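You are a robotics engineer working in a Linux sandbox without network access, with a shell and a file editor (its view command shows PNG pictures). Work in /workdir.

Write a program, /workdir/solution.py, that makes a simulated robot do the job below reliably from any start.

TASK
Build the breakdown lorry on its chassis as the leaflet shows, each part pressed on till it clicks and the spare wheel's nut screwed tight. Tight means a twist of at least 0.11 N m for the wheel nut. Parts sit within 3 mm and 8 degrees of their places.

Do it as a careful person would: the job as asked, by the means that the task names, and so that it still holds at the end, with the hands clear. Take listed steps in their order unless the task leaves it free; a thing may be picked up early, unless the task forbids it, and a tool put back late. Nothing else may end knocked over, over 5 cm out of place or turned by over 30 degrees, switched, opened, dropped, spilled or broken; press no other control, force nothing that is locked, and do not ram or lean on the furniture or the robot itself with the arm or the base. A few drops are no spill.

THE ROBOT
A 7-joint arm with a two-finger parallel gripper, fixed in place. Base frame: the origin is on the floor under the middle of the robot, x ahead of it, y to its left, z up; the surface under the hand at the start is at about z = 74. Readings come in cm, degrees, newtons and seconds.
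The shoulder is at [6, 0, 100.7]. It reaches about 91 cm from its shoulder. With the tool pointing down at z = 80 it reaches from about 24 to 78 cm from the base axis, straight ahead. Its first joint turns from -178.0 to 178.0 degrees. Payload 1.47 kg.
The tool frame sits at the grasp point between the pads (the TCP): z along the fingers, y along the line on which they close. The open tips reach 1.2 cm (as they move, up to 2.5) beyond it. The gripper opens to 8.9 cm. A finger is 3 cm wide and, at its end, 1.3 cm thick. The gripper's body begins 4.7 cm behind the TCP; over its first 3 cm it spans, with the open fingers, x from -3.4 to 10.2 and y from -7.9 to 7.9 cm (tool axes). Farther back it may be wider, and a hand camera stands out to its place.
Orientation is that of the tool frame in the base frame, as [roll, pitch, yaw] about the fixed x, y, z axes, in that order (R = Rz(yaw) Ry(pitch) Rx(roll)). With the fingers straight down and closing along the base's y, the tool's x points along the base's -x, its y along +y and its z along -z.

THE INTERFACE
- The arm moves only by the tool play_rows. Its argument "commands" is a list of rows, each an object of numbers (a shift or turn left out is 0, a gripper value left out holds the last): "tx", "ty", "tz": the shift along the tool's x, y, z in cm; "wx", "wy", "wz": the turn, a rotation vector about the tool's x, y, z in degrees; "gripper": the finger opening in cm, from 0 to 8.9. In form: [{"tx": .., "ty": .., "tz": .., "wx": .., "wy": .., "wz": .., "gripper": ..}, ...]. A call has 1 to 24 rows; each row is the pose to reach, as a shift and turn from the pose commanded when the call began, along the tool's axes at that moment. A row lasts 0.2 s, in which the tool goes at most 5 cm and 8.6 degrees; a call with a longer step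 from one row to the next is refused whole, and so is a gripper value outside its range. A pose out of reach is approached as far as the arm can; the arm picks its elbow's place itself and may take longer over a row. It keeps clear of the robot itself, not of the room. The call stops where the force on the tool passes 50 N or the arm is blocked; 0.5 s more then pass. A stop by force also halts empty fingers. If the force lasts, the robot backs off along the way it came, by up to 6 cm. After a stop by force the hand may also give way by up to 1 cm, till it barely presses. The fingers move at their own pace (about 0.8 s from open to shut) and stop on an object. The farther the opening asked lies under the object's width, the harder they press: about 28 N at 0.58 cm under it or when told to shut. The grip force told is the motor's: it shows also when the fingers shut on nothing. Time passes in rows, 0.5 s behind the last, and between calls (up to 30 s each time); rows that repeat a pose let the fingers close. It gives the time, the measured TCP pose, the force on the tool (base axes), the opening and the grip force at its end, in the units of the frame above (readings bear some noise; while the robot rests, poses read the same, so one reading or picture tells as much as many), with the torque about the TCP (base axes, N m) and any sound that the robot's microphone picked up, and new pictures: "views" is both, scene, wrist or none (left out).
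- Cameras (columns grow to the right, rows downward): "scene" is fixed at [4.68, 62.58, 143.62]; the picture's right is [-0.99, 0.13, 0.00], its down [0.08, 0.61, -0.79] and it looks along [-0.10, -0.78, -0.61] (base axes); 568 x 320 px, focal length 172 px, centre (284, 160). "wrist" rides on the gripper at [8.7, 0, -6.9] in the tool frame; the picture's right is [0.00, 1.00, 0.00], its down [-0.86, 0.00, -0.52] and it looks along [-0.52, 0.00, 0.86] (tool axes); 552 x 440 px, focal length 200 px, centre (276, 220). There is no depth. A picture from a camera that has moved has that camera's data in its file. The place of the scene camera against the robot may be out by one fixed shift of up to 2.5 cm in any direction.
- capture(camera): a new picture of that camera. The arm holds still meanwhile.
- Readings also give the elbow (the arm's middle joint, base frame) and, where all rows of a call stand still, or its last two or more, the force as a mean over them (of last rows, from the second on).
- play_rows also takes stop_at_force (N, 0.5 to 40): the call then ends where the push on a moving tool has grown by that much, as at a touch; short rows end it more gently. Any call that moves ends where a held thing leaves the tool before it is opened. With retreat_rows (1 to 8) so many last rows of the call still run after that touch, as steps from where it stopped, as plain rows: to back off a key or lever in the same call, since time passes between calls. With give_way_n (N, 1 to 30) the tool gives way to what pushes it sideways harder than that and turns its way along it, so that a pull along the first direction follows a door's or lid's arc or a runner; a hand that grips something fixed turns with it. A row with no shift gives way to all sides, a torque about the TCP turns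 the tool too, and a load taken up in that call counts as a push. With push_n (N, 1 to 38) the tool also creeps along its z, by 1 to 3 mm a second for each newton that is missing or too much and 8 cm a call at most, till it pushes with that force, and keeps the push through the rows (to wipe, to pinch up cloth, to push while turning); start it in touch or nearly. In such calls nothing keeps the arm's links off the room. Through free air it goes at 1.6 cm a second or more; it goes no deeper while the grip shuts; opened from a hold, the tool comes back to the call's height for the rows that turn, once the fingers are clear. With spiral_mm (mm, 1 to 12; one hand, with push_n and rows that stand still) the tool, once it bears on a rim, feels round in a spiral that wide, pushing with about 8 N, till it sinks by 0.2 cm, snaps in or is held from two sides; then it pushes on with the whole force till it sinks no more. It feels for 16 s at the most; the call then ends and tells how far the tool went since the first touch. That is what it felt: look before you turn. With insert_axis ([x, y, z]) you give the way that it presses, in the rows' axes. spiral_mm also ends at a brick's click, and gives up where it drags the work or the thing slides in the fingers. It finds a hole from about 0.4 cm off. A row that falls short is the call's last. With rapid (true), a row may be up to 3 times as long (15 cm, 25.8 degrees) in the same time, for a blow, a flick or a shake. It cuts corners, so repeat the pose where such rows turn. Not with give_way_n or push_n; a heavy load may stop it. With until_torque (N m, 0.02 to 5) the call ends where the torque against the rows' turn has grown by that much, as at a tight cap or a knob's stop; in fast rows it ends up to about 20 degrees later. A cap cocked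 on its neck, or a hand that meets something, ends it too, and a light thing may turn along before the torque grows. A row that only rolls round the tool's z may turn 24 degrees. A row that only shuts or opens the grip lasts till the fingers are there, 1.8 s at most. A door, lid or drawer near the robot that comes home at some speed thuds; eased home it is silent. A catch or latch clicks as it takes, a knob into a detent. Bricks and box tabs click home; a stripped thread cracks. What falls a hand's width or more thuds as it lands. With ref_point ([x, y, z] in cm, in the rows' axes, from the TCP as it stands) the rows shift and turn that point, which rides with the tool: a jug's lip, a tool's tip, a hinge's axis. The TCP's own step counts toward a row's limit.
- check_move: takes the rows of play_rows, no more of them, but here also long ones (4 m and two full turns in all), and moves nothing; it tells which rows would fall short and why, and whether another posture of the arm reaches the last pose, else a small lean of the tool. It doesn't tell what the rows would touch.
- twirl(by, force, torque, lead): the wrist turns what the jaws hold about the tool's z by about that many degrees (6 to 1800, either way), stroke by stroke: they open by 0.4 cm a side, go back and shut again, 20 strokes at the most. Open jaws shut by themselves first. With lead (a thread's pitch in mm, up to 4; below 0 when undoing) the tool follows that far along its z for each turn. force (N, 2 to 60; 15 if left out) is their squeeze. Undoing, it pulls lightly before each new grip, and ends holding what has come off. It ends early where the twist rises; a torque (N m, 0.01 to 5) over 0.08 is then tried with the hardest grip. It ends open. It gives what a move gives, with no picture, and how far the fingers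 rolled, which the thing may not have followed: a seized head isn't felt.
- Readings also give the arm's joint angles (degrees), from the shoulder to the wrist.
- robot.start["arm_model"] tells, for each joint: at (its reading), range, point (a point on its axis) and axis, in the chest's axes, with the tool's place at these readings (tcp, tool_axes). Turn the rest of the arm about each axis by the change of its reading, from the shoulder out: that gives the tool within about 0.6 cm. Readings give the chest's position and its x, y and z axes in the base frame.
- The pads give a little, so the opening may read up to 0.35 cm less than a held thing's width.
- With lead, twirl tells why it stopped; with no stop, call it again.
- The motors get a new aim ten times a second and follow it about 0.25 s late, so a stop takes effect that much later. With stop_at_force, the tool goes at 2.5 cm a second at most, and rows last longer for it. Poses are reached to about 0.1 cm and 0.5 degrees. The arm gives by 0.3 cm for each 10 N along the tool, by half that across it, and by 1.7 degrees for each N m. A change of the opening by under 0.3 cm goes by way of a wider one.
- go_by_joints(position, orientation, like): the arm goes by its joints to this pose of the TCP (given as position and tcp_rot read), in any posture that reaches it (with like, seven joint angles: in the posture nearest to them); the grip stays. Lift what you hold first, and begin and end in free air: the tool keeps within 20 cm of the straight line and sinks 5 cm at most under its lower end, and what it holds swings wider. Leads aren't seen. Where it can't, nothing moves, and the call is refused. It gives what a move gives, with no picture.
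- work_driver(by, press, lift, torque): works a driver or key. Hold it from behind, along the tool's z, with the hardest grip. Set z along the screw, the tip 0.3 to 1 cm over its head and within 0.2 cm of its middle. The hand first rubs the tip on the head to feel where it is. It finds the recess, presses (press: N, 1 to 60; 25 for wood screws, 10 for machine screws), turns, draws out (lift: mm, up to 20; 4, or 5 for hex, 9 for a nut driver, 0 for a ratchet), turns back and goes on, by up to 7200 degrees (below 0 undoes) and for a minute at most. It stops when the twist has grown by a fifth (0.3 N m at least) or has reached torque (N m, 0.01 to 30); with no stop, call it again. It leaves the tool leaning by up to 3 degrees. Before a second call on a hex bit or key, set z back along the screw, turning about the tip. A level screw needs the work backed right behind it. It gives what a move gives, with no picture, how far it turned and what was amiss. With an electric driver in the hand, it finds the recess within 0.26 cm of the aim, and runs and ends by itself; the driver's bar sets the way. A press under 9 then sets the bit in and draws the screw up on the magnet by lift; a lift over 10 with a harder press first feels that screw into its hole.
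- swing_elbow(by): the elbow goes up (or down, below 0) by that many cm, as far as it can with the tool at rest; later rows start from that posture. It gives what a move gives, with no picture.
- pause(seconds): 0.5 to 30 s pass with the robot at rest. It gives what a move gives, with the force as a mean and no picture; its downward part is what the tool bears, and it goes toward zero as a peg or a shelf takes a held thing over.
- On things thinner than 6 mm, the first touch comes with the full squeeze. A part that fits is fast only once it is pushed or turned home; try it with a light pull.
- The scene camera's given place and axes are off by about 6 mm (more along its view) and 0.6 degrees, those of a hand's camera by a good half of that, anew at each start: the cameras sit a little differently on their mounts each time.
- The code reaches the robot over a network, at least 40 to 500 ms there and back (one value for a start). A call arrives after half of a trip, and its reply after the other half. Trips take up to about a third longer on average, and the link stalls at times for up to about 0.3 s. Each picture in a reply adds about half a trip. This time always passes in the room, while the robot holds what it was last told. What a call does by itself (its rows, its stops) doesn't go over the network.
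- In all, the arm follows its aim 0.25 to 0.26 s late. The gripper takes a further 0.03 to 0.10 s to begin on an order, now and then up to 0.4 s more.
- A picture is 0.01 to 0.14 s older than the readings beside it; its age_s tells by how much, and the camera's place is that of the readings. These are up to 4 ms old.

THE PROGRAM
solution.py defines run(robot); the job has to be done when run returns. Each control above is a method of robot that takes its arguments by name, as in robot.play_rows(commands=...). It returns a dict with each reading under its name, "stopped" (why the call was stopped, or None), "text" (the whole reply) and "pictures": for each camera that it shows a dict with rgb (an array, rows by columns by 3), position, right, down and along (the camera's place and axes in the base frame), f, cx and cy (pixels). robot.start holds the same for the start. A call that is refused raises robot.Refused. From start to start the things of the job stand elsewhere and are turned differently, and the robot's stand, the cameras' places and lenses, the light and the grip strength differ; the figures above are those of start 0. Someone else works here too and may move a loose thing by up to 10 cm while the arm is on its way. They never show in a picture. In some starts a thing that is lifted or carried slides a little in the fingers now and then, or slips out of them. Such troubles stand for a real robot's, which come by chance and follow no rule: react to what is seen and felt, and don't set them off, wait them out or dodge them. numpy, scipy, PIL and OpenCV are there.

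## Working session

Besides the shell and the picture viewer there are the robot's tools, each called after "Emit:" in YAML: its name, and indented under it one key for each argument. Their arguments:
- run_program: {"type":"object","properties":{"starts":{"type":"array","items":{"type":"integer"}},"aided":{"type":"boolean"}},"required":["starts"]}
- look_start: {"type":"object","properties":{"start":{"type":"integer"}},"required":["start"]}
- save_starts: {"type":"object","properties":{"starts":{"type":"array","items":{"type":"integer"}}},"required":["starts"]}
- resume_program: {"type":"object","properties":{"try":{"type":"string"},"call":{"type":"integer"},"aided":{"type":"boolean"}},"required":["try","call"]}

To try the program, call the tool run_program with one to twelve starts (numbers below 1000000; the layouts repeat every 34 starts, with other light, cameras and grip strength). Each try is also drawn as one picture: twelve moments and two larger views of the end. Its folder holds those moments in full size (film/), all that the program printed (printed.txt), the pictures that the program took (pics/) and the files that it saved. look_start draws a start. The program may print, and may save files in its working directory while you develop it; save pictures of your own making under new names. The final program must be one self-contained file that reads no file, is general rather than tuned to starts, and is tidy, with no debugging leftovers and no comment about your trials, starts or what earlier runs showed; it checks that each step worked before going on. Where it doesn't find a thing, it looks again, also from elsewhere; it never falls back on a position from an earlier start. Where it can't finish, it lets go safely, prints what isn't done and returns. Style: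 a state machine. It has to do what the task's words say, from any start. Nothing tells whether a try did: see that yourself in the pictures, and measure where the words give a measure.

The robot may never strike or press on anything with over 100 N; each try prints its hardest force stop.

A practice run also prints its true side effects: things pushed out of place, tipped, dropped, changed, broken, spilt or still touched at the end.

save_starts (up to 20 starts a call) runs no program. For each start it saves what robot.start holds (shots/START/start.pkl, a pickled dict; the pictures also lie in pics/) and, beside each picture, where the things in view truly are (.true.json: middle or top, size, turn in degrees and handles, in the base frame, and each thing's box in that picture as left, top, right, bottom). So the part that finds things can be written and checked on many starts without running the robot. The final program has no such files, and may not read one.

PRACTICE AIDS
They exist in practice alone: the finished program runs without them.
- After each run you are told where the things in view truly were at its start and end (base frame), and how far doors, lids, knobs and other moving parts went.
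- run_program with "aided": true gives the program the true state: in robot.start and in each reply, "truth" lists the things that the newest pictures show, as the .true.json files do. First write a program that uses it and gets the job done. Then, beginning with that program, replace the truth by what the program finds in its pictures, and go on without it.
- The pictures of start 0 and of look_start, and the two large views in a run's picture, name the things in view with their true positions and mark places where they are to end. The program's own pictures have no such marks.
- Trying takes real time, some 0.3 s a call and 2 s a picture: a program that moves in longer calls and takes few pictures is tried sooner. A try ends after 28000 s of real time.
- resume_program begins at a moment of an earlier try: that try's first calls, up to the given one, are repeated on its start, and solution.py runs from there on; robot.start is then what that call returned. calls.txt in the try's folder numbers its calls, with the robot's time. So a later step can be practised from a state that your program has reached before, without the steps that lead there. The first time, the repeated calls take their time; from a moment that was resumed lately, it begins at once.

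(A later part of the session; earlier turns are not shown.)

```bash
cd /workdir; cat src/a_geom.py src/b_kit.py
```

```text
import itertools
from collections import Counter
from contextlib import suppress
from functools import cache, cached_property

import cv2
import numpy as np
from scipy.spatial import ConvexHull, KDTree
from scipy.spatial.transform import Rotation

# ------------------------------------------------------------------ geometry
# Lengths are in cm and angles in degrees; a pose is a 4 x 4 matrix.

X, Y, Z = np.eye(3)


def rot(vector):
    return cv2.Rodrigues(np.radians(np.asarray(vector, float)))[0]


def rotvec(matrix):
    return Rotation.from_matrix(matrix[:3, :3]).as_rotvec(degrees=True)


def pose(at=(0, 0, 0), turn=None):
    out = np.eye(4)
    out[:3, 3] = at
    if turn is not None:
        out[:3, :3] = turn
    return out


def spin(axis, angle):
    return pose(turn=rot(axis * angle))


def inv(p):
    return pose(-p[:3, :3].T @ p[:3, 3], p[:3, :3].T)


def apply(p, points):
    return points @ p[:3, :3].T + p[:3, 3]


def shifted(p, by):
    return pose(by) @ p


def nudged(p, twist):
    """The pose shifted by twist[:3] and turned about its own origin by twist[3:]."""
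    return pose(p[:3, 3] + twist[:3], rot(twist[3:]) @ p[:3, :3])


def apart(a, b):
    """Distance and angle between two poses."""
    return np.linalg.norm(a[:3, 3] - b[:3, 3]), np.linalg.norm(rotvec(inv(a) @ b))


def heading(vector):
    return np.degrees(np.arctan2(vector[1], vector[0]))


def wrap(angle):
    return (angle + 180) % 360 - 180


def unit(vectors):
    return vectors / np.maximum(np.linalg.norm(vectors, axis=-1, keepdims=True), 1e-9)


def between(a, b):
    return np.degrees(np.arccos(np.clip(unit(a) @ unit(b), -1, 1)))


def aligning(a, b):
    """The shortest rotation that takes direction a to direction b."""
    axis = np.cross(a, b)
    if np.linalg.norm(axis) < 1e-6:
        axis = np.cross(a, X if abs(a[0]) < 0.9 else Y)
    return rot(unit(axis) * between(a, b))


def evenly(weights, count):
    """Indices spread over the weights in proportion."""
    return np.searchsorted(np.cumsum(weights), (np.arange(count) + 0.5) / count * weights.sum())


def facing_down(yaw):
    return rot(Z * yaw) @ rot(X * 180)


# -------------------------------------------------------------- solid shapes

# Each paint as a streak in the chroma plane (red - green, yellow - blue; the table is neutral):
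# its two ends, its width, its range of brightness against the table, and how telling a match is.
PAINTS = {
    "red": ((0.22, 0.14), (0.76, 0.46), 0.06, (0.2, 2.0), 1.0),
    "orange": ((0.2, 0.21), (0.57, 0.58), 0.07, (0.3, 2.0), 1.0),
    "yellow": ((0.0, 0.35), (0.2, 0.74), 0.13, (0.42, 2.5), 1.0),
    "blue": ((-0.08, -0.27), (-0.22, -0.58), 0.08, (0.1, 2.0), 1.0),
    "black": ((-0.04, 0.0), (0.1, 0.28), 0.13, (-1, 0.45), 1.0),
    "glass": ((0.1, 0.4), (0.5, 0.42), 0.2, (-1, 0.5), 1.0),
    "purple": ((0.04, 0.0), (0.25, 0.15), 0.1, (0.2, 0.85), 1.0),
    "grey": ((-0.03, -0.08), (0.1, 0.25), 0.07, (0.35, 0.9), 0.8),
    "white": ((-0.1, -0.18), (0.1, 0.22), 0.06, (0.4, 3.0), 0.7),
    "metal": ((-0.08, -0.15), (0.2, 0.35), 0.08, (0.3, 3.0), 0.7),
    "tray": ((-0.19, 0.05), (-0.15, 0.2), 0.055, (0.3, 1.3), 1.0),
    "table": ((-0.04, -0.06), (0.06, 0.1), 0.05, (0.42, 1.6), 1.0),
}
COLOURS = list(PAINTS)


def box(x, y, z):
    """Corners of a box; a side is given as (low, high) or as a width about zero."""
    spans = [s if np.ndim(s) else (-s / 2, s / 2) for s in (x, y, z)]
    return np.array(list(itertools.product(*spans)), float)


def rounded(corners, radius):
    middle = corners.mean(0)
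    bulge = unit(np.array(list(itertools.product((0, 1), repeat=3))[1:], float)) * radius
    return np.vstack([c + np.sign(c - middle) * (bulge - radius) for c in corners])


def rod(start, end, radius, sides=24):
    start, end = np.array(start, float), np.array(end, float)
    angles = np.arange(sides) * 2 * np.pi / sides
    ring = radius * np.c_[np.cos(angles), np.sin(angles), 0 * angles] @ aligning(Z, unit(end - start)).T
    return np.vstack([start + ring, end + ring])


def stud(x, y, z, width, height, bevel):
    top = width - 2 * bevel
    return np.vstack([box(width, width, (0, height - bevel)), box(top, top, (height, height))[::2]]) + (x, y, z)


class Shape:
    """A union of coloured convex solids, sampled along its edges and over its faces."""

    def __init__(self, solids, spacing=0.15):
        self.solids = [points for _, points in solids]
        self.vertices = np.vstack(self.solids)
        planes, edges, skin, self.first = [], [], [], []
        for colour, points in solids:
            hull = ConvexHull(points)
            self.first.append(sum(map(len, planes)))
            planes.append(np.unique(hull.equations.round(5), axis=0))
            for face, corners in enumerate(hull.simplices):
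                normal = hull.equations[face, :3]
                skin += [(*p, *normal, COLOURS.index(colour)) for p in self._scatter(points[corners], 2 * spacing)]
                for k, other in enumerate(hull.neighbors[face]):
                    beside = hull.equations[other, :3]
                    if other < face or normal @ beside > 0.9999:
                        continue
                    i, j = np.delete(corners, k)
                    along = points[j] - points[i]
                    count = max(1, round(np.linalg.norm(along) / spacing))
                    for t in (np.arange(count) + 0.5) / count:
                        edges.append((*(points[i] + t * along), *unit(along), *normal, *beside,
                                      np.linalg.norm(along) / count))
        self.planes = np.vstack(planes)
        edges, skin = np.array(edges), np.reshape(skin, (-1, 7))
        bare = ~self.contains(skin[:, :3] + 0.01 * skin[:, 3:6])
        self.skin, self.skin_normal, self.skin_colour = skin[bare, :3], skin[bare, 3:6], skin[bare, 6].astype(int)
        edges = edges[~self._seams(edges[:, :3], edges[:, 6:9], edges[:, 9:12])]
        self.edge, self.along, self.left, self.right = np.split(edges[:, :12], 4, axis=1)
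        self.length = edges[:, 12]
        self.crease = (self.left * self.right).sum(1) < 0.6
        self.low, self.high = self.vertices.min(0), self.vertices.max(0)
        self.middle = (self.low + self.high) / 2
        self.radius = np.linalg.norm(self.vertices - self.middle, axis=1).max()
        cloud = np.vstack([self.edge, self.skin])
        self.cloud = cloud[np.unique(np.round(cloud / 0.35), axis=0, return_index=True)[1]]

    @staticmethod
    def _scatter(triangle, spacing):
        a, b, c = triangle
        random = np.random.default_rng(int(abs(triangle @ (7, 31, 101)).sum() * 100))
        count = int(np.linalg.norm(np.cross(b - a, c - a)) / 2 / spacing ** 2 + random.random())
        uv = (random.random(2) + np.arange(count)[:, None] * (0.75488, 0.56984)) % 1
        uv = np.where(uv.sum(1, keepdims=True) > 1, 1 - uv, uv)
        return a + uv @ (b - a, c - a)

    def _seams(self, points, left, right):
        """Which edge samples lie where two solids meet flush."""
        buried = [self.contains(points + 0.004 * (a - b)) for a, b in ((left, right), (right, left))]
        square = np.abs((left * right).sum(1)) < 0.1
        return square & (buried[0] != buried[1]) & ~self.contains(points + 0.004 * (left + right))

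    def depth(self, points):
        """How far each point lies outside the shape (a lower bound); negative inside."""
        heights = points @ self.planes[:, :3].T + self.planes[:, 3]
        return np.maximum.reduceat(heights, self.first, axis=1).min(1)

    def contains(self, points):
        return self.depth(points) < 0

    def hides(self, points, eye, skin=0.012):
        """Which points the shape hides from the eye."""
        if not len(points):
            return np.zeros(0, bool)
        here = (points @ self.planes[:, :3].T + self.planes[:, 3] + skin).astype(np.float32)
        there = (self.planes[:, :3] @ eye + self.planes[:, 3] + skin).astype(np.float32)
        drop = here - there
        cut = here / np.where(np.abs(drop) < 1e-6, 1e-6, drop)
        enter = np.maximum.reduceat(np.where(drop > -1e-6, cut, 0), self.first, axis=1)
        leave = np.minimum.reduceat(np.where(drop > -1e-6, 1, cut), self.first, axis=1)
        return (np.maximum(enter, 0) < np.minimum(leave, 1)).any(1)

    def edges_seen(self, eye):
        """Indices of the edge samples seen from the eye, and which of them are on an outline."""
        sight = unit(eye - self.edge)
        a, b = (sight * self.left).sum(1), (sight * self.right).sum(1)
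        outline = a * b < 0
        index = np.flatnonzero(outline | self.crease & (np.minimum(a, b) > 0.05))
        index = index[~self.hides(self.edge[index], eye)]
        return index, outline[index]

    def skin_seen(self, eye):
        index = np.flatnonzero((unit(eye - self.skin) * self.skin_normal).sum(1) > 0.2)
        return index[~self.hides(self.skin[index], eye)]

    @cached_property
    def aspects(self):
        """For directions all round: the direction, a few edge samples, their run, a few face samples, their paint."""
        heights, turns = np.linspace(-0.99, 0.99, 140), np.arange(140) * 2.39996
        directions = np.c_[np.sqrt(1 - heights ** 2)[:, None] * np.c_[np.cos(turns), np.sin(turns)], heights]
        edges, faces = [], []
        for direction in directions:
            index, outline = self.edges_seen(self.middle + 35 * direction)
            edges.append(index[evenly(self.length[index] * np.where(outline, 1, 0.4), 28)])
            index = self.skin_seen(self.middle + 35 * direction)
            faces.append(index[evenly(self.skin_normal[index] @ direction + 0.3, 20)])
        edges, faces = np.array(edges), np.array(faces)
        return directions, self.edge[edges], self.along[edges], self.skin[faces], self.skin_colour[faces]

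# ------------------------------------------------------------------- the kit
# A part's frame lies in the middle of its underside, x towards the lorry's tail.
# The chassis' frame lies in the middle of its deck and points the same way.

SIDES = (1, -1)
TABLE = 74.0
DECK_HEIGHT = 6.6
STUD_HEIGHT = 0.6
BOLT_X, BOLT_TOP = 7.1, 3.2
TRAY_FLOOR = 0.4


def chassis_solids():
    wide = [("white", -14.6, 2.6), ("red", -11.2, 0.4), ("red", -8.8, 0.4), ("black", -5.1, 1.2),
            ("blue", -1.9, 1.03), ("blue", -1.9, 1.83), ("white", 1.0, 3.0), ("white", 0.9, 0.8),
            ("white", 1.7, 0.8), ("red", 12.5, 0.8), ("red", 14.1, 0.8)]
    narrow = [(-12.92, 2.32), (-7.08, 2.32), (-5.72, 3.32), (-0.88, 3.32)]
    return ([("grey", box(30.54, 7.95, (-0.4, 0))), ("metal", rod((BOLT_X, 0, 0), (BOLT_X, 0, 3.1), 0.28, 12))]
            + [(colour, stud(x, s * y, 0, 0.77, 0.57, 0.1)) for colour, x, y in wide for s in SIDES]
            + [("yellow", stud(x, s * y, 0, 0.48, 0.57, 0.1)) for x, y in narrow for s in SIDES])


def undercarriage_solids():
    return [("black", box((-11.5, 11.5), 12.8, (-DECK_HEIGHT, -5.9))), ("grey", box(20, 4, (-DECK_HEIGHT, -0.4)))] + [
        ("black", rod((x, s * 4.1, -3.1), (x, s * 6.5, -3.1), 3.2, 16)) for x in (-9.6, 9.2) for s in SIDES]


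def rim_solids(x, y, height, wall):
    return ([("tray", box((s * (x / 2 - wall), s * x / 2), y, (0, height))) for s in SIDES]
            + [("tray", box(x, (s * (y / 2 - wall), s * y / 2), (0, height))) for s in SIDES])


def shell(colour, x, y, z, wall=0.27):
    """A box that is open underneath."""
    height = (0, z - wall)
    return ([(colour, box(x, y, (z - wall, z)))] + [(colour, box(x, (s * (y / 2 - wall), s * y / 2), height)) for s in SIDES]
            + [(colour, box((s * (x / 2 - wall), s * x / 2), y - 2 * wall, height)) for s in SIDES])


def socket(colour, x, y):
    return colour, box(x, y, (-0.015, 0.1))


def boom_corners():
    foot, head = np.array([0.21, 0, 1.73]), np.array([4.02, 0, 7.6])
    across = np.cross(unit(head - foot), Y)
    return np.array([end + a * 0.49 * across + b * 0.435 * Y for end in (foot, head) for a in SIDES for b in SIDES])


class Kind:
    """One kind of part: its shape, the boxes that the pads may pinch along an axis, its symmetry."""

    def __init__(self, name, solids, grips, turns=1):
        self.name, self.solids, self.shape, self.grips, self.turns = name, solids, Shape(solids), grips, turns
        self.twins = [spin(Z, 360 * k / turns) for k in range(turns)]
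        self.round = turns > 4
        self.hull = Shape([("metal", self.shape.vertices)], 0.25)
        areas = np.bincount(self.shape.skin_colour)
        self.paints = np.flatnonzero(areas > 0.2 * areas.sum())

    @cached_property
    def rests(self):
        """The poses in which it can lie on a level surface at the origin; upright comes first."""
        hull = ConvexHull(self.shape.vertices)
        centre = self.shape.skin.mean(0)
        rests = [np.eye(4)]
        for plane in sorted(hull.equations, key=lambda plane: -plane[:3] @ centre - plane[3]):
            turn = aligning(plane[:3], -Z)
            points = (self.shape.vertices - centre) @ turn.T
            foot = ConvexHull(points[points[:, 2] < points[:, 2].min() + 0.03, :2], qhull_options="QJ")
            steady = foot.equations[:, 2].max() < (0.05 * points[:, 2].min() if not self.round else 0)
            if steady and all(between(plane[:3], -(rest @ twin)[2, :3]) > 20 for rest in rests for twin in self.twins):
                rests.append(pose(-Z * (self.shape.vertices @ turn[2]).min(), turn))
        return [rest for rest in rests if not self.round or rest[2, 2] > -0.9]

    def same(self, a, b, within=25):
        if self.round:
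            return min(between(a[:3, 2], s * b[:3, 2]) for s in SIDES) < within
        return min(apart(a @ twin, b)[1] for twin in self.twins) < within

    def standing(self, attitude, middle, floor):
        """The part in that attitude on a floor, straight under or over a middle."""
        across = (middle - apply(attitude, self.shape.middle)) * (1, 1, 0)
        return shifted(attitude, across + Z * (floor - apply(attitude, self.shape.vertices)[:, 2].min()))

    def look_alikes(self, at):
        """The resting attitudes in which the part would fill much the same room as in the given one."""
        def extent(turn):
            return np.ptp(self.shape.vertices @ turn[:3, :3].T, axis=0)

        longest = np.argmax((self.shape.high - self.shape.low) * (np.abs(at[2, :3]) < 0.7))
        frame, alike = spin(Z, heading(at[:, longest])), []
        for rest, quarter in itertools.product(self.rests, range(4)):
            turned = spin(Z, 90 * quarter - heading(rest[:, np.argmin(np.abs(rest[2, :3]))])) @ rest
            fills = np.abs(extent(turned) - extent(inv(frame) @ at)).max() < max(1, 0.4 * self.shape.radius)
            if fills and not any(self.same(frame @ turned, other) for other in alike):
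                alike.append(frame @ turned)
        return alike


def all_round(corners):
    return [(axis, corners) for axis in range(3)]


KINDS = {kind.name: kind for kind in [
    Kind("drive motor",
         [("red", box(4.33, 2.95, (0, 1.36))), ("metal", rod((-1.96, 0, 1.8), (0.92, 0, 1.8), 1.09)),
          ("black", rod((0.92, 0, 1.8), (1.91, 0, 1.8), 1.08)), socket("red", 3.2, 1.6)],
         [(1, box(4.4, 3.0, (0, 1.4))), (0, box(4.4, 3.0, (0, 1.4))), (2, box(4.0, 0.8, (0, 2.9)))]),
    Kind("battery pack",
         [("white", box(2.55, 3.34, (0, 2.6))), ("purple", box(2.62, 3.42, (1.75, 2.23))), socket("white", 1.6, 2.4)],
         all_round(box(2.6, 3.4, (0, 2.6))), turns=2),
    Kind("dashboard",
         [("black", box(1.32, 5.12, (0, 2.6))), ("grey", rod((0.78, -1.5, 3.14), (0.94, -1.5, 3.28), 0.78, 16))],
         [(1, box(1.4, 5.2, (0, 2.6))), (0, box(1.4, (-0.4, 2.6), (0, 2.6))), (2, box(1.4, (-0.4, 2.6), (0, 2.6)))]),
    Kind("seat",
         [("blue", box(2.12, 2.33, (0, 1.38))), ("blue", rounded(box((0.13, 1.08), 2.34, (0.9, 3.97)), 0.25))],
         [(1, box((-0.4, 1.1), 2.4, (0, 4.0))), (0, box((0.1, 1.1), 2.4, (1.5, 4.0)))]),
    Kind("cab",
         shell("yellow", 5.93, 7.72, 6.75) + [("glass", box((-2.985, -2.9), 6.62, (3.62, 6.35)))]
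         + [("glass", box((-2.44, 1.26), (s * 3.8, s * 3.88), (3.62, 6.35))) for s in SIDES]
         + [("yellow", stud(-0.8, s * 1.2, 6.75, 0.77, 0.63, 0.1)) for s in SIDES],
         [(0, box(6.0, 7.8, (0, 6.8))), (1, box(6.0, 7.8, (0, 6.8))), (2, box((0, 3.0), 7.8, (0, 6.8)))]),
    Kind("bumper",
         [("metal", box(1.56, 9.12, (0, 1.6))), socket("grey", 0.8, 6.0)]
         + [("yellow", rod((-0.78, s * 3.4, 0.94), (-1.02, s * 3.4, 0.94), 0.54, 16)) for s in SIDES],
         [(0, box(1.6, 5.6, (0, 1.6))), (2, box(1.6, 9.2, (0, 1.6)))]),
    Kind("bonnet",
         shell("yellow", 6.9, 5.74, 3.76) + [("glass", box((-3.48, -3.4), 3.92, (0.73, 3.4)))]
         + [("metal", box((-3.53, -3.4), 3.6, (z - 0.1, z + 0.1))) for z in (1.05, 1.56, 2.07, 2.58, 3.09)],
         [(1, box(7.0, 5.8, (0, 3.8))), (0, box(7.0, 5.8, (0, 3.8))), (2, box(7.0, 5.8, (0, 3.8)))]),
    Kind("spare wheel",
         [("black", rod((0, 0, 0.05), (0, 0, 1.87), 2.8)), ("white", rod((0, 0, 0.02), (0, 0, 1.89), 1.76)),
          ("metal", rod((0, 0, 0.01), (0, 0, 1.905), 1.48)), ("metal", rod((0, 0, 0), (0, 0, 1.92), 0.29, 12))],
         [(1, box(1.6, 5.8, (0, 2.0))), (2, box(5.0, 5.0, (0, 2.0)))], turns=12),
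    Kind("wheel nut",
         [("red", rod((0, 0, 0.015), (0, 0, 1.5), 1.25)), ("glass", rod((0, 0, 0), (0, 0, 1.515), 0.31, 12))],
         [(1, box(1.2, 2.6, (0, 1.5))), (2, box(2.2, 2.2, (0, 1.5)))], turns=12),
    Kind("light bar",
         [("black", box(1.5, 5.1, (0, 1.07))), ("white", box(1.35, 1.58, (1.07, 1.7)))]
         + [("orange", rounded(box(1.35, (s * 0.79, s * 2.45), (0.87, 1.88)), 0.25)) for s in SIDES],
         [(0, box(1.6, 5.2, (0, 1.1))), (1, box(1.6, 5.2, (0, 1.1))), (2, box(1.4, 5.0, (0, 1.9)))], turns=2),
    Kind("exhaust stack",
         [("black", box(1.73, 1.73, (0, 1.48))), ("metal", rod((0, 0, 1.48), (0, 0, 5.64), 0.7)),
          ("metal", rod((0, 0, 5.64), (0, 0, 7.8), 0.47, 16)), ("glass", rod((0, 0, 7), (0, 0, 7.815), 0.28, 12))],
         [(1, box(0.8, 1.4, (1.6, 5.6)))], turns=4),
    Kind("crane post",
         [("red", box(3.13, 3.13, (0, 1.6))), ("red", box(2.38, 2.38, (1.6, 4.0)))]
         + [("red", stud(a * 0.4, b * 0.4, 4.0, 0.77, 0.6, 0.1)) for a in SIDES for b in SIDES]
         + [("glass", rod((a * 0.6, -1.205, z), (a * 0.6, 1.205, z), 0.36, 6)) for a in SIDES for z in (2.2, 3.4)],
         [(0, box(2.4, 2.4, (1.7, 4.0))), (1, box(2.4, 2.4, (1.7, 4.0))), (0, box(3.2, 3.2, (0, 1.6))),
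          (1, box(3.2, 3.2, (0, 1.6)))], turns=2),
    Kind("crane jib",
         [("orange", box(3.52, 2.55, (0, 1.6))), ("grey", rod((-0.92, -1.01, 2.35), (-0.92, 1.01, 2.35), 0.79)),
          ("orange", boom_corners())],
         [(1, box(3.6, 2.6, (0, 1.6)))]),
]}

# The leaflet's steps in their order: the part, and its place on the deck.
LEAFLET = [
    ("battery pack", (1.3, 0, 0)),
    ("drive motor", (-10.0, 0, 0)),
    ("dashboard", (-5.1, 0, 0)),
    ("seat", (-1.9, -1.43, 0)),
    ("seat", (-1.9, 1.43, 0)),
    ("cab", (-3.3, 0, 0)),
    ("bumper", (-14.6, 0, 0)),
    ("bonnet", (-10.0, 0, 0)),
    ("spare wheel", (BOLT_X, 0, 0)),
    ("wheel nut", (BOLT_X, 0, 2.0)),
    ("light bar", (-4.1, 0, 6.8)),
    ("exhaust stack", (1.0, 3.0, 0)),
    ("exhaust stack", (1.0, -3.0, 0)),
    ("crane post", (13.3, 0, 0)),
    ("crane jib", (13.3, 0, 4.0)),
]

WHEEL, NUT, STACK = KINDS["spare wheel"], KINDS["wheel nut"], KINDS["exhaust stack"]
STACK_FOOT, STACK_STEM = Shape(STACK.solids[:1], 0.08), Shape(STACK.solids[1:])
TRAY_RIM = Shape(rim_solids(25, 26, 1.2, 0.6), 0.3)
TRAY_OUTLINE = Shape([("tray", np.vstack([box(24.9, 25.9, (1.15, 1.2)), box(24.2, 25.2, (0, 0.1))]))], 0.3)
UNDERCARRIAGE = Shape(undercarriage_solids(), 0.3)
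CHASSIS_OUTLINE = Shape(chassis_solids()[:1] + undercarriage_solids()[2:], 0.4)
```

```bash
cd /workdir; cat src/g_job.py
```

```text
# --------------------------------------------------------- the state machine

NUT_TORQUE, NUT_PITCH = 0.15, 1.0
TALLEST = max(kind.shape.high[2] for kind in KINDS.values())
MOST_TRIES = 20


class Unfinished(Exception):
    """The job cannot be carried on."""


class Builder:
    """Each state is a method that returns the next state, or None at the end."""

    def __init__(self, robot):
        self.arm, self.bench, self.camera = Arm(robot), Bench(), Camera()
        self.part = self.plan = self.hold = self.last_seen = None
        self.tries = self.presses = self.retakes = 0
        self.views, self.lorry_lost = [], True

    def run(self):
        state = self.begin
        while state:
            try:
                state = state()
            except Dropped:
                state = self.dropped
            except (Blocked, ValueError) as trouble:
                print(f"Held up in {state.__name__}: {trouble}.")
                state = self.recover
            except Unfinished as reason:
                print(f"Giving up: {reason}.")
                state = self.give_up

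    @property
    def step(self):
        return self.bench.steps_left[0]

    def count_try(self, what):
        self.tries += 1
        if self.tries > MOST_TRIES:
            raise Unfinished(what)

    # ---- moving and looking

    def cleared(self, tools):
        """Tool poses raised over all that stands or may stand there, and drawn in from the leaflet and the limit of reach."""
        arm, bench, holding = self.arm, self.bench, self.hold is not None
        relief = np.maximum(bench.relief(3, self.part if holding else None), TABLE + TALLEST) + 1.5
        points = np.vstack([hand_outline(arm.gap)] + ([apply(self.hold.pose, self.part.kind.hull.cloud)] if holding else []))
        underside, out = FOREARM_GIRTH * unit(np.array(list(itertools.product((-0.6, 0, 0.6), (-0.6, 0, 0.6), [-1])))), []
        for tool in tools:
            for _ in range(40):
                placed = apply(tool, points)
                lowest = np.vstack([placed] + [ball + underside for ball in arm.forearm(tool)])
                tool = shifted(tool, Z * max((relief[cell_of(lowest)] - lowest[:, 2]).max(), 0))
                if arm.spare_reach(tool) > 1.2 and not bench.by_leaflet(placed).any():
                    break
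                tool = shifted(tool, -0.7 * unit(arm.wrist(tool) * (1, 1, 0)))
            out.append(tool)
        return out

    def travel(self, target, gap=None, **options):
        """Goes to a pose over everything on the table."""
        arm = self.arm
        stops = self.cleared([arm.pose] + arm.arc(arm.pose, target))
        heights, order = np.array([stop[2, 3] for stop in stops]), np.arange(len(stops))
        heights = (heights - 1.5 * np.maximum(np.abs(order[:, None] - order) - 1, 0)).max(1)
        stops = [arm.pose] + [shifted(stop, Z * (height - stop[2, 3])) for stop, height in zip(stops, heights)]
        path = [row for a, b in zip(stops, stops[1:]) for row in arm.line(a, b, 4.4)]
        arm.follow(path + arm.line(stops[-1], target, 2.5), gap, **options)

    def descend(self, target, gap=None):
        """Goes over a pose, feels its way down to it and takes a picture."""
        self.travel(self.cleared([target])[0], gap)
        self.arm.move(target, pace=0.5, stop_at_force=7, views="wrist")

    def picture(self):
        arm = self.arm
        if "wrist" not in (arm.reply.get("pictures") or {}):
            arm.play([arm.pose], views="wrist")
        return View(self.camera, arm.reply["pictures"]["wrist"], arm.pose, arm.gap)

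    def aimed(self, point, turn, distance, lean, row):
        """The pose for a picture of a point, with the hand turned so much from facing away from the robot."""
        return self.camera.aimed(point, heading(point - self.arm.shoulder) + turn, distance, lean, row)

    def look(self, point, turn, distance, lean=0, row=-0.1):
        target = self.arm.within_reach(self.aimed(point, turn, distance, lean, row))
        self.travel(self.cleared([target])[0], OPEN, views="wrist")
        return self.picture()

    def look_aslant(self):
        """Adds a picture of the part from a side that shows it well and that the pictures so far lack."""
        arm, part = self.arm, self.part
        points, others = apply(part.at, part.kind.shape.cloud[::9]), self.bench.bodies(but=part)
        tools = [self.aimed(part.middle, turn + 7 * (self.tries % 3 - 1), 19, -12, 0) for turn in range(-160, 161, 20)]
        choices = []
        for tool in self.cleared(tools):
            joints, camera = arm.solve(tool), tool @ self.camera.mount
            right, down, ahead = apply(inv(camera), part.middle)
            if joints is None or abs(right) > 0.8 * ahead or not -0.7 * ahead < down < 0.3 * ahead:
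                continue
            sight = camera[:3, 3] - part.middle
            hidden = np.any([shape.hides(apply(inv(at), points), apply(inv(at), camera[:3, 3])) for shape, at in others], 0)
            new = min([between(sight, view.eye - part.middle) for view in self.views], default=0)
            endwise = min(abs(unit(sight) @ part.at[:3, 0]), 0.55)
            choices.append((min(new, 70) / 50 + 1.5 * endwise - 2 * hidden.mean() - np.linalg.norm(sight) / 12
                            - abs(joints[6] - arm.joints[6]) / 900, tool))
        if choices:
            self.travel(max(choices, key=lambda choice: choice[0])[1], OPEN, views="wrist")
        self.views.append(self.picture() if choices else self.look(part.middle, 50 * len(self.views) - 70, 25))

    def overview(self, spots, height=35):
        """Pictures from straight above some (bearing, radius) spots."""
        points = [rot(Z * bearing) @ (radius, 0, TABLE) + self.arm.shoulder * (1, 1, 0) for bearing, radius in spots]
        if np.linalg.norm(points[-1] - self.arm.pose[:3, 3]) < np.linalg.norm(points[0] - self.arm.pose[:3, 3]):
            points.reverse()
        return [self.look(point, 0, height, 25, -0.1) for point in points]

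    def straighten(self, always=False):
        """Undoes the sideways drift of the elbow and the winding of the wrist."""
        arm = self.arm
        if always or abs(arm.joints[2]) > 30 or arm.solve(arm.pose) is None:
            outward = (arm.pose[:3, 3] - arm.shoulder) * (1, 1, 0)
            home = arm.shoulder + unit(outward) * np.clip(np.linalg.norm(outward), 40, 52) + 3 * Z * (self.hold is not None)
            lifted = self.cleared([arm.pose])[0]
            arm.play(arm.line(arm.pose, lifted) + arm.line(lifted, pose(home, lifted[:3, :3])))
            arm.unfold(pose(home, facing_down(heading(outward))))

    # ---- getting to know the table

    def begin(self):
        bearing = np.clip(heading(self.arm.pose[:3, 3] - self.arm.shoulder), -70, 70)
        self.arm.unfold(pose(rot(Z * bearing) @ (42, 0, 104) + self.arm.shoulder * (1, 1, 0), facing_down(bearing)))
        return self.survey

    def survey(self):
        """Finds the table, the lorry and the parts, and calibrates the camera on the lorry."""
        self.count_try("the chassis was not found")
        self.straighten()
        bench, shift = self.bench, 6 * (self.tries % 3 - 1)
        views = self.overview([(bearing + shift, 56 if k % 2 else 42) for k, bearing in enumerate(range(-72, 73, 18))])
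        if not (bench.find_table(views) and bench.find_chassis(views)):
            return self.survey
        self.straighten()
        close = [self.look(apply(bench.chassis, X * x), turn, distance, lean, -0.25)
                 for x, turn, distance, lean in ((0, 0, 23, 20), (4, -80, 19, 0), (0, 0, 20, 0), (-4, 80, 19, 0))]
        rivals, first_mount = [], self.camera.mount
        for turn in (0, 180):
            self.camera.mount = first_mount
            rivals.append((*calibrate(close, bench.built, bench.chassis @ spin(Z, turn)), self.camera.mount))
            if rivals[-1][1] > 0.54:
                break
        bench.chassis, share, self.camera.mount = max(rivals, key=lambda rival: rival[1])
        if share < 0.42 - 0.01 * self.tries:
            bench.chassis, self.camera.mount = None, first_mount
            return self.survey
        bench.stand = bench.chassis if bench.stand is None else bench.stand
        bench.find_table(views)
        bench.find_trays(views)
        bench.loose, self.lorry_lost = [], False
        bench.find_parts(views + close, SEEN)
        self.tries = max(self.tries - 1, 0)
        return self.choose

    def choose(self):
        """Picks the part for the leaflet's next step; one that has failed again and again is looked for anew."""
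        if self.lorry_lost:
            return self.survey
        if self.arm.sounds["pop"] or not self.bench.steps_left:
            return self.inspect
        kind = self.step[0]
        self.count_try(f"the {kind.name} could not be mounted")
        parts = sorted([part for part in self.bench.loose if part.kind is kind], key=lambda part: -part.score)
        if parts and self.tries % 5 == 0:
            self.bench.dismiss(parts.pop())
            return self.search
        if not parts:
            return self.search if self.last_seen is None else self.look_round
        self.part = parts[(self.tries - 1) // 2 % len(parts)]
        return self.locate

    def look_round(self):
        """Looks from three sides at the place where a part went missing."""
        bench, point, self.last_seen = self.bench, self.last_seen, None
        self.straighten()
        side = 1 if self.arm.joints[6] < 0 else -1
        views = [self.look(point, side * turn, 28, 8) for turn in (115, 0, -115)]
        bench.review(views, SURE)
        if bench.missing() and np.linalg.norm(point - bench.chassis[:3, 3]) < 28:
            bench.find_on_lorry(views)
        bench.find_parts(views, SEEN)
        return self.choose

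    def search(self):
        """Looks over the whole table and the lorry again for what is missing; doubtful parts are judged anew."""
        bench = self.bench
        self.straighten()
        middle = heading(bench.chassis[:3, 3] - self.arm.shoulder) + 5 * (self.tries % 3 - 1)
        if self.tries < 4:
            views = self.overview([(middle + turn, (42, 60)[k % 2]) for k, turn in enumerate(range(-54, 55, 18))])
        else:
            views = self.overview([(middle + turn, (40, 66, 53)[k % 3]) for k, turn in enumerate(range(-56, 57, 8))], 26)
        bench.loose = [part for part in bench.loose if part.score > SURE]
        bench.find_trays(views)
        bench.review(views, SEEN - 0.005 * self.tries)
        if self.step[0] in bench.missing():
            self.last_seen = bench.chassis[:3, 3] + bench.chassis[:3, 0] * 8 * (self.tries % 3 - 1)
            bench.mirages = bench.mirages[1:]
        return self.choose

    def locate(self):
        """Looks at the part and its neighbours from two sides, and from more while its attitude is in doubt."""
        bench, part = self.bench, self.part
        self.straighten()
        self.views, self.last_seen = [], part.middle
        self.look_aslant()
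        self.look_aslant()
        bench.review(self.views, SURE, part)
        if part not in bench.loose or self.arm.sounds["pop"]:
            return self.choose
        while (lead := bench.study(self.views, part, self.tries > 1)) < CLEAR_LEAD and len(self.views) < 5:
            self.look_aslant()
        if part.score < SEEN:
            bench.dismiss(part)
            return self.choose
        return self.bring_near if lead < CLEAR_LEAD / 2 and self.tries < 3 else self.prepare

    # ---- handling a part

    def bring_near(self):
        """Plans to move a part whose attitude is still in doubt to a spot where it can be seen better."""
        self.plan = plan_set_down(self.arm, self.bench, self.part, None)
        return self.approach if self.plan else self.prepare

    def prepare(self):
        """Plans a direct move to the lorry, else one by way of a free spot, else clears a neighbour away."""
        arm, bench, part, (kind, place) = self.arm, self.bench, self.part, self.step
        if part.kind is not kind:
            self.plan = plan_set_down(arm, bench, part, None)
            return self.approach if self.plan else self.choose
        self.plan = plan_mounting(arm, bench, part, place, part) or plan_set_down(arm, bench, part, place)
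        if not self.plan and self.tries % 4 < 3:
            self.plan = plan_set_down(arm, bench, part, place, askew=True)
        if self.plan:
            return self.approach
        for other in sorted(bench.loose, key=lambda other: np.linalg.norm(other.middle - part.middle)):
            near = np.linalg.norm(other.middle - part.middle) < 5 + other.kind.shape.radius + kind.shape.radius
            if near and other.kind is not kind and plan_set_down(arm, bench, other, None):
                self.part = other
                return self.locate
        bench.tried.clear()
        return self.choose

    def approach(self):
        """Checks the part from just above it, then goes down round it."""
        arm, bench, part, grasp = self.arm, self.bench, self.part, self.plan.grasp
        shape, others = part.kind.shape, bench.bodies(but=part)
        gap = Station(arm, bench, part.at, part).opening(part.at @ grasp.entry, grasp.span, 1.8)
        bench.tried.append(part.at @ grasp.entry)
        self.descend(part.at @ grasp.entry @ STAND_OFF, gap)
        view = self.picture()
        spread = (0.5, 0.5, 0.003, 0.02, 0.02, 0.01 if part.kind.round else 2)
        at = snap_to([view], shape, part.at, twist_grid((0.3, 0.3, 0, 0, 0, 0), 5), others, 6)
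        at = fit([view] + self.views, shape, at, stiffness(spread), others, (3, 2, 1.5, 1.5))[0]
        if judge([view], shape, at, others)[0] < 0.38 or apart(at, part.at)[0] > 0.6:
            return self.choose
        part.at = at
        target = at @ grasp.entry
        arm.follow(arm.line(arm.pose, target @ pose(-Z * 3.5), 1.5))
        arm.follow(arm.line(arm.pose, target, 0.4), stop_at_force=6)
        arm.settle(target)
        return self.grip

    def grip(self):
        """Shuts the fingers; their gap must then be the part's width."""
        arm, grasp = self.arm, self.plan.grasp
        opened = arm.gap
        arm.set_gap(0, views="wrist")
        if abs(arm.gap - grasp.width + 0.1) > 0.4:
            arm.set_gap(max(opened, arm.gap + 0.6))
            arm.move(arm.pose @ STAND_OFF)
            return self.choose
        self.hold, self.presses = Hold(self.picture(), self.part.kind.shape, inv(grasp.tool)), 0
        return self.lift

    def lift(self):
        """Lifts the part, off its stud if need be; its looks are noted anew if something has hidden it."""
        arm, hold, others = self.arm, self.hold, self.bench.bodies(but=self.part)
        view, pops = self.picture(), arm.sounds["pop"]
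        for _ in range(3):
            points = apply(view.tool @ hold.pose, hold.shape.cloud)
            hidden = view.shows(points, others).sum() < 0.97 * view.shows(points).sum()
            arm.move(shifted(arm.pose, 3 * Z), pace=1, views="wrist" if hidden else "none")
            if not hidden:
                break
            view = self.picture()
            self.hold = Hold(view, hold.shape, hold.pose)
        arm.sounds["pop"] = pops
        return self.square_up if self.part.kind is STACK and self.plan.final else self.carry

    def square_up(self):
        """A stack may roll between the pads; its black foot is looked at against the table beside the lorry."""
        outward = self.bench.chassis[:3, 1] * np.sign(self.plan.goal[1, 3])
        self.travel(self.cleared([shifted(self.target(), 8 * outward)])[0], views="wrist")
        view = self.picture()
        self.hold.update(view)
        self.hold.follow_roll(view)
        return self.carry

    def target(self):
        """The tool's pose with the held part at its goal."""
        return (self.bench.chassis @ self.plan.goal if self.plan.final else self.plan.goal) @ inv(self.hold.pose)

    def height(self):
        return self.arm.pose[2, 3] - self.target()[2, 3]

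    def carry(self):
        self.descend(shifted(self.target(), Z * (BOLT_TOP + 1 if self.part.kind.round else 3)))
        return self.align

    def align(self):
        """Finds how the part sits between the pads, and where the lorry stands now."""
        arm, bench, kind, grasp = self.arm, self.bench, self.part.kind, self.plan.grasp
        if arm.gap < grasp.width - 0.7:
            raise Dropped()
        view = self.picture()
        before, recognised = self.hold.pose, self.hold.update(view) > 0.2
        if self.hold.pose is not before:
            print(f"The {kind.name} has slid between the pads.")
        if not self.plan.final:
            return self.set_down
        self.lorry_lost = not bench.track_chassis([view], [(kind.shape, view.tool @ self.hold.pose)])
        room = Station(arm, bench, self.target(), self.part).clearance(self.target(), grasp.width, grasp.width)
        return self.put_back if self.lorry_lost or not recognised or room < 0.03 else self.press

    def lower(self, depth, force):
        """Lowers the part slowly to a depth under its goal, or until it bears with the force."""
        self.arm.play(self.arm.line(self.arm.pose, shifted(self.target(), -depth * Z), 0.11), stop_at_force=force)

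    def seated(self):
        """Whether the wheel is down on the deck, the nut is on its thread, or any other part has clicked."""
        if self.part.kind.round:
            return self.height() < (1.0 if self.part.kind is WHEEL else 0.85)
        return self.arm.sounds["snap"] > 0

    def press(self):
        arm, kind = self.arm, self.part.kind
        lead = BOLT_TOP - self.step[1][2, 3] if kind.round else STUD_HEIGHT
        start = shifted(self.target(), Z * (lead + 0.6))
        arm.sounds["snap"] = 0
        arm.play(arm.line(arm.pose, start, 0.6) + [start], stop_at_force=8)
        if not arm.reply["stopped"]:
            arm.settle(start, 0.03)
            self.lower(0.12, 4 if kind is NUT else 8)
        if not self.seated() and self.height() < 0.35:
            self.lower(0.7, 15)
        return self.feel if not self.seated() else self.screw if kind is NUT else self.release

    def feel(self):
        """Feels round for the studs or the bolt that the part has missed."""
        arm = self.arm
        if self.height() < (BOLT_TOP + 0.7 if self.part.kind.round else 2 * STUD_HEIGHT):
            arm.play([arm.pose] * 2, push_n=12, spiral_mm=3, insert_axis=(-arm.pose[2, :3]).tolist())
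        return self.back_off if not self.seated() else self.screw if self.part.kind is NUT else self.release

    def back_off(self):
        """Lifts a part that has not gone home, to aim anew or to take a new grip."""
        arm = self.arm
        arm.play(arm.line(arm.pose, shifted(arm.pose, 1.2 * Z), 0.15))
        self.presses += 1
        return self.carry if self.presses < 2 else self.put_back

    def put_back(self):
        grasp = self.plan.grasp
        self.plan = Plan(grasp, self.part.at @ grasp.entry @ inv(grasp.tool), self.part.at)
        return self.carry

    def screw(self):
        """Turns the nut until it is down on the wheel and its twist has risen to the torque."""
        arm, turned = self.arm, 0
        for _ in range(5):
            reply = arm.call("twirl", by=1200, force=15, torque=NUT_TORQUE, lead=NUT_PITCH)
            turned += abs(reply["fingers rolled"])
            if "torque asked for" in str(reply["stopped"]):
                return self.release if turned > 720 else self.unscrew
        self.let_go()
        raise Dropped()

    def unscrew(self):
        """Takes off a nut that has jammed at the start of its thread."""
        self.arm.call("twirl", by=-1100, force=30, lead=-NUT_PITCH)
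        self.arm.set_gap(0)
        self.presses += 1
        return self.back_off

    def let_go(self):
        """Opens the fingers as far as there is room and draws the hand back; if it catches, a little to either side."""
        arm = self.arm
        station = Station(arm, self.bench, arm.pose, self.part)
        self.hold = None
        arm.set_gap(max(station.opening(arm.pose, self.plan.grasp.width, 1.4), arm.gap))
        start = arm.pose
        for aside in (0, 0.25, -0.25):
            beside = start @ pose(aside * X)
            path = arm.line(arm.pose, beside, 0.5) + arm.line(beside, beside @ STAND_OFF, 0.5)
            if not arm.play(path, stop_at_force=5, views="wrist")["stopped"]:
                break

    def release(self):
        """Lets go of the mounted part and sees that it has stayed, and that a stack stands square."""
        bench, part, goal = self.bench, self.part, self.plan.goal
        self.let_go()
        views = [self.picture()]
        if bench.shows_mounted(views, part, goal) < 0.3:
            self.straighten()
            views = [self.look(apply(bench.chassis, goal[:3, 3]), turn, 24) for turn in (60, -60)]
            if bench.shows_mounted(views, part, goal) < 0.3:
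                raise Dropped()
        if part.kind is STACK and self.retakes < 2 and abs(foot_roll(views, bench.chassis @ goal, bench.lorry())) > 5.5:
            return self.retake
        bench.mount(part, goal)
        self.tries, self.retakes, self.last_seen = 0, 0, None
        return self.choose

    def retake(self):
        """Goes down round a stack that has clicked on askew, to pull it off and press it on again."""
        print(f"The {self.part.kind.name} sits askew.")
        self.retakes += 1
        target = self.bench.chassis @ self.plan.goal @ self.plan.grasp.tool
        self.descend(target @ STAND_OFF, Station(self.arm, self.bench, target, self.part).opening(target, self.plan.grasp.width, 1.4))
        self.arm.move(target, pace=0.4, stop_at_force=6)
        self.arm.settle(target)
        return self.grip

    def set_down(self):
        arm = self.arm
        arm.play(arm.line(arm.pose, shifted(self.target(), 0.8 * Z), 0.6), stop_at_force=4)
        if not arm.reply["stopped"]:
            self.lower(0.3, 3)
        self.part.at = self.plan.rest
        self.let_go()
        return self.choose

    def inspect(self):
        """Looks at the lorry when it is finished or something has popped; a part that is astray is mounted again."""
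        bench, views = self.bench, []
        self.count_try("the lorry could not be checked")
        self.straighten()
        for turns in ((60, -60), (-130, 0, 130)):
            views += [self.look(bench.chassis[:3, 3], turn, 28) for turn in turns]
            self.lorry_lost = not bench.track_chassis(views, [])
            if self.lorry_lost:
                return self.survey
            kept = bench.still_mounted(views)
            if len(kept) == len(bench.mounted):
                break
        astray, sounds = len(bench.mounted) - len(kept), self.arm.sounds
        sounds["pop"] = max(sounds["pop"] - astray, 0)
        if astray:
            print("A part is no longer in its place.")
            bench.rebuild(kept)
            self.last_seen = apply(bench.chassis, self.step[1][:3, 3])
            return self.look_round
        if sounds["pop"]:
            return self.press_again
        if bench.steps_left:
            return self.choose
        print("The lorry is built.")
        return None

    def press_again(self):
        """What has popped off may have sunk back onto its studs: presses on each part, the latest first, till it clicks."""
        print("A part has popped off its studs.")
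        arm, pops = self.arm, self.arm.sounds["pop"]
        arm.sounds.clear()
        for kind, place in reversed(self.bench.mounted):
            tool = None if kind.round or arm.sounds["snap"] >= pops else plan_pressing(arm, self.bench, kind, place)
            if tool is not None:
                self.descend(shifted(tool, Z), 0)
                arm.play(arm.line(arm.pose, shifted(tool, -0.8 * Z), 0.11), stop_at_force=12)
                arm.move(tool @ STAND_OFF, pace=1)
        return self.choose

    # ---- troubles

    def dropped(self):
        """Goes to look for the part under the place where it left the fingers."""
        print(f"The {self.part.kind.name} has left the fingers.")
        arm = self.arm
        self.hold, self.last_seen = None, np.r_[arm.pose[:2, 3], TABLE + 3]
        self.bench.loose.remove(self.part)
        arm.play(arm.line(arm.pose, shifted(arm.pose, 4 * Z), 2))
        return self.look_round

    def recover(self):
        """Draws back after a move that was stopped, and unwinds the arm if it fell short."""
        self.count_try("the arm is blocked")
        arm, touched = self.arm, self.arm.reply["stopped"]
        way = Z if self.hold is not None else unit(Z - arm.pose[:3, 2])
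        arm.play(arm.line(arm.pose, shifted(arm.pose, 5 * way), 0.5), stop_at_force=10)
        if not touched:
            self.straighten(always=True)
        if self.hold is None:
            return self.choose
        self.presses += 1
        if self.presses < 2:
            return self.carry
        if self.plan.final:
            self.lorry_lost |= bool(touched)
        else:
            self.bench.tried += [self.target()] * 2
        return self.put_back

    def give_up(self):
        """Puts down what the hand holds, lifts it clear and tells what is left."""
        arm = self.arm
        with suppress(Blocked, Dropped, ValueError):
            if self.hold is not None:
                self.put_back()
                self.carry()
                self.set_down()
        with suppress(Blocked, Dropped, ValueError):
            if self.hold is not None:
                arm.play(arm.line(arm.pose, pose((*arm.pose[:2, 3], TABLE), arm.pose[:3, :3]), 0.5), stop_at_force=3)
                self.let_go()
            arm.play(arm.line(arm.pose, shifted(self.cleared([arm.pose])[0], 4 * Z)))
        print("Not done: " + (", ".join(kind.name for kind, _ in self.bench.steps_left) or "the last check") + ".")
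        return None


def run(robot):
    Builder(robot).run()
```

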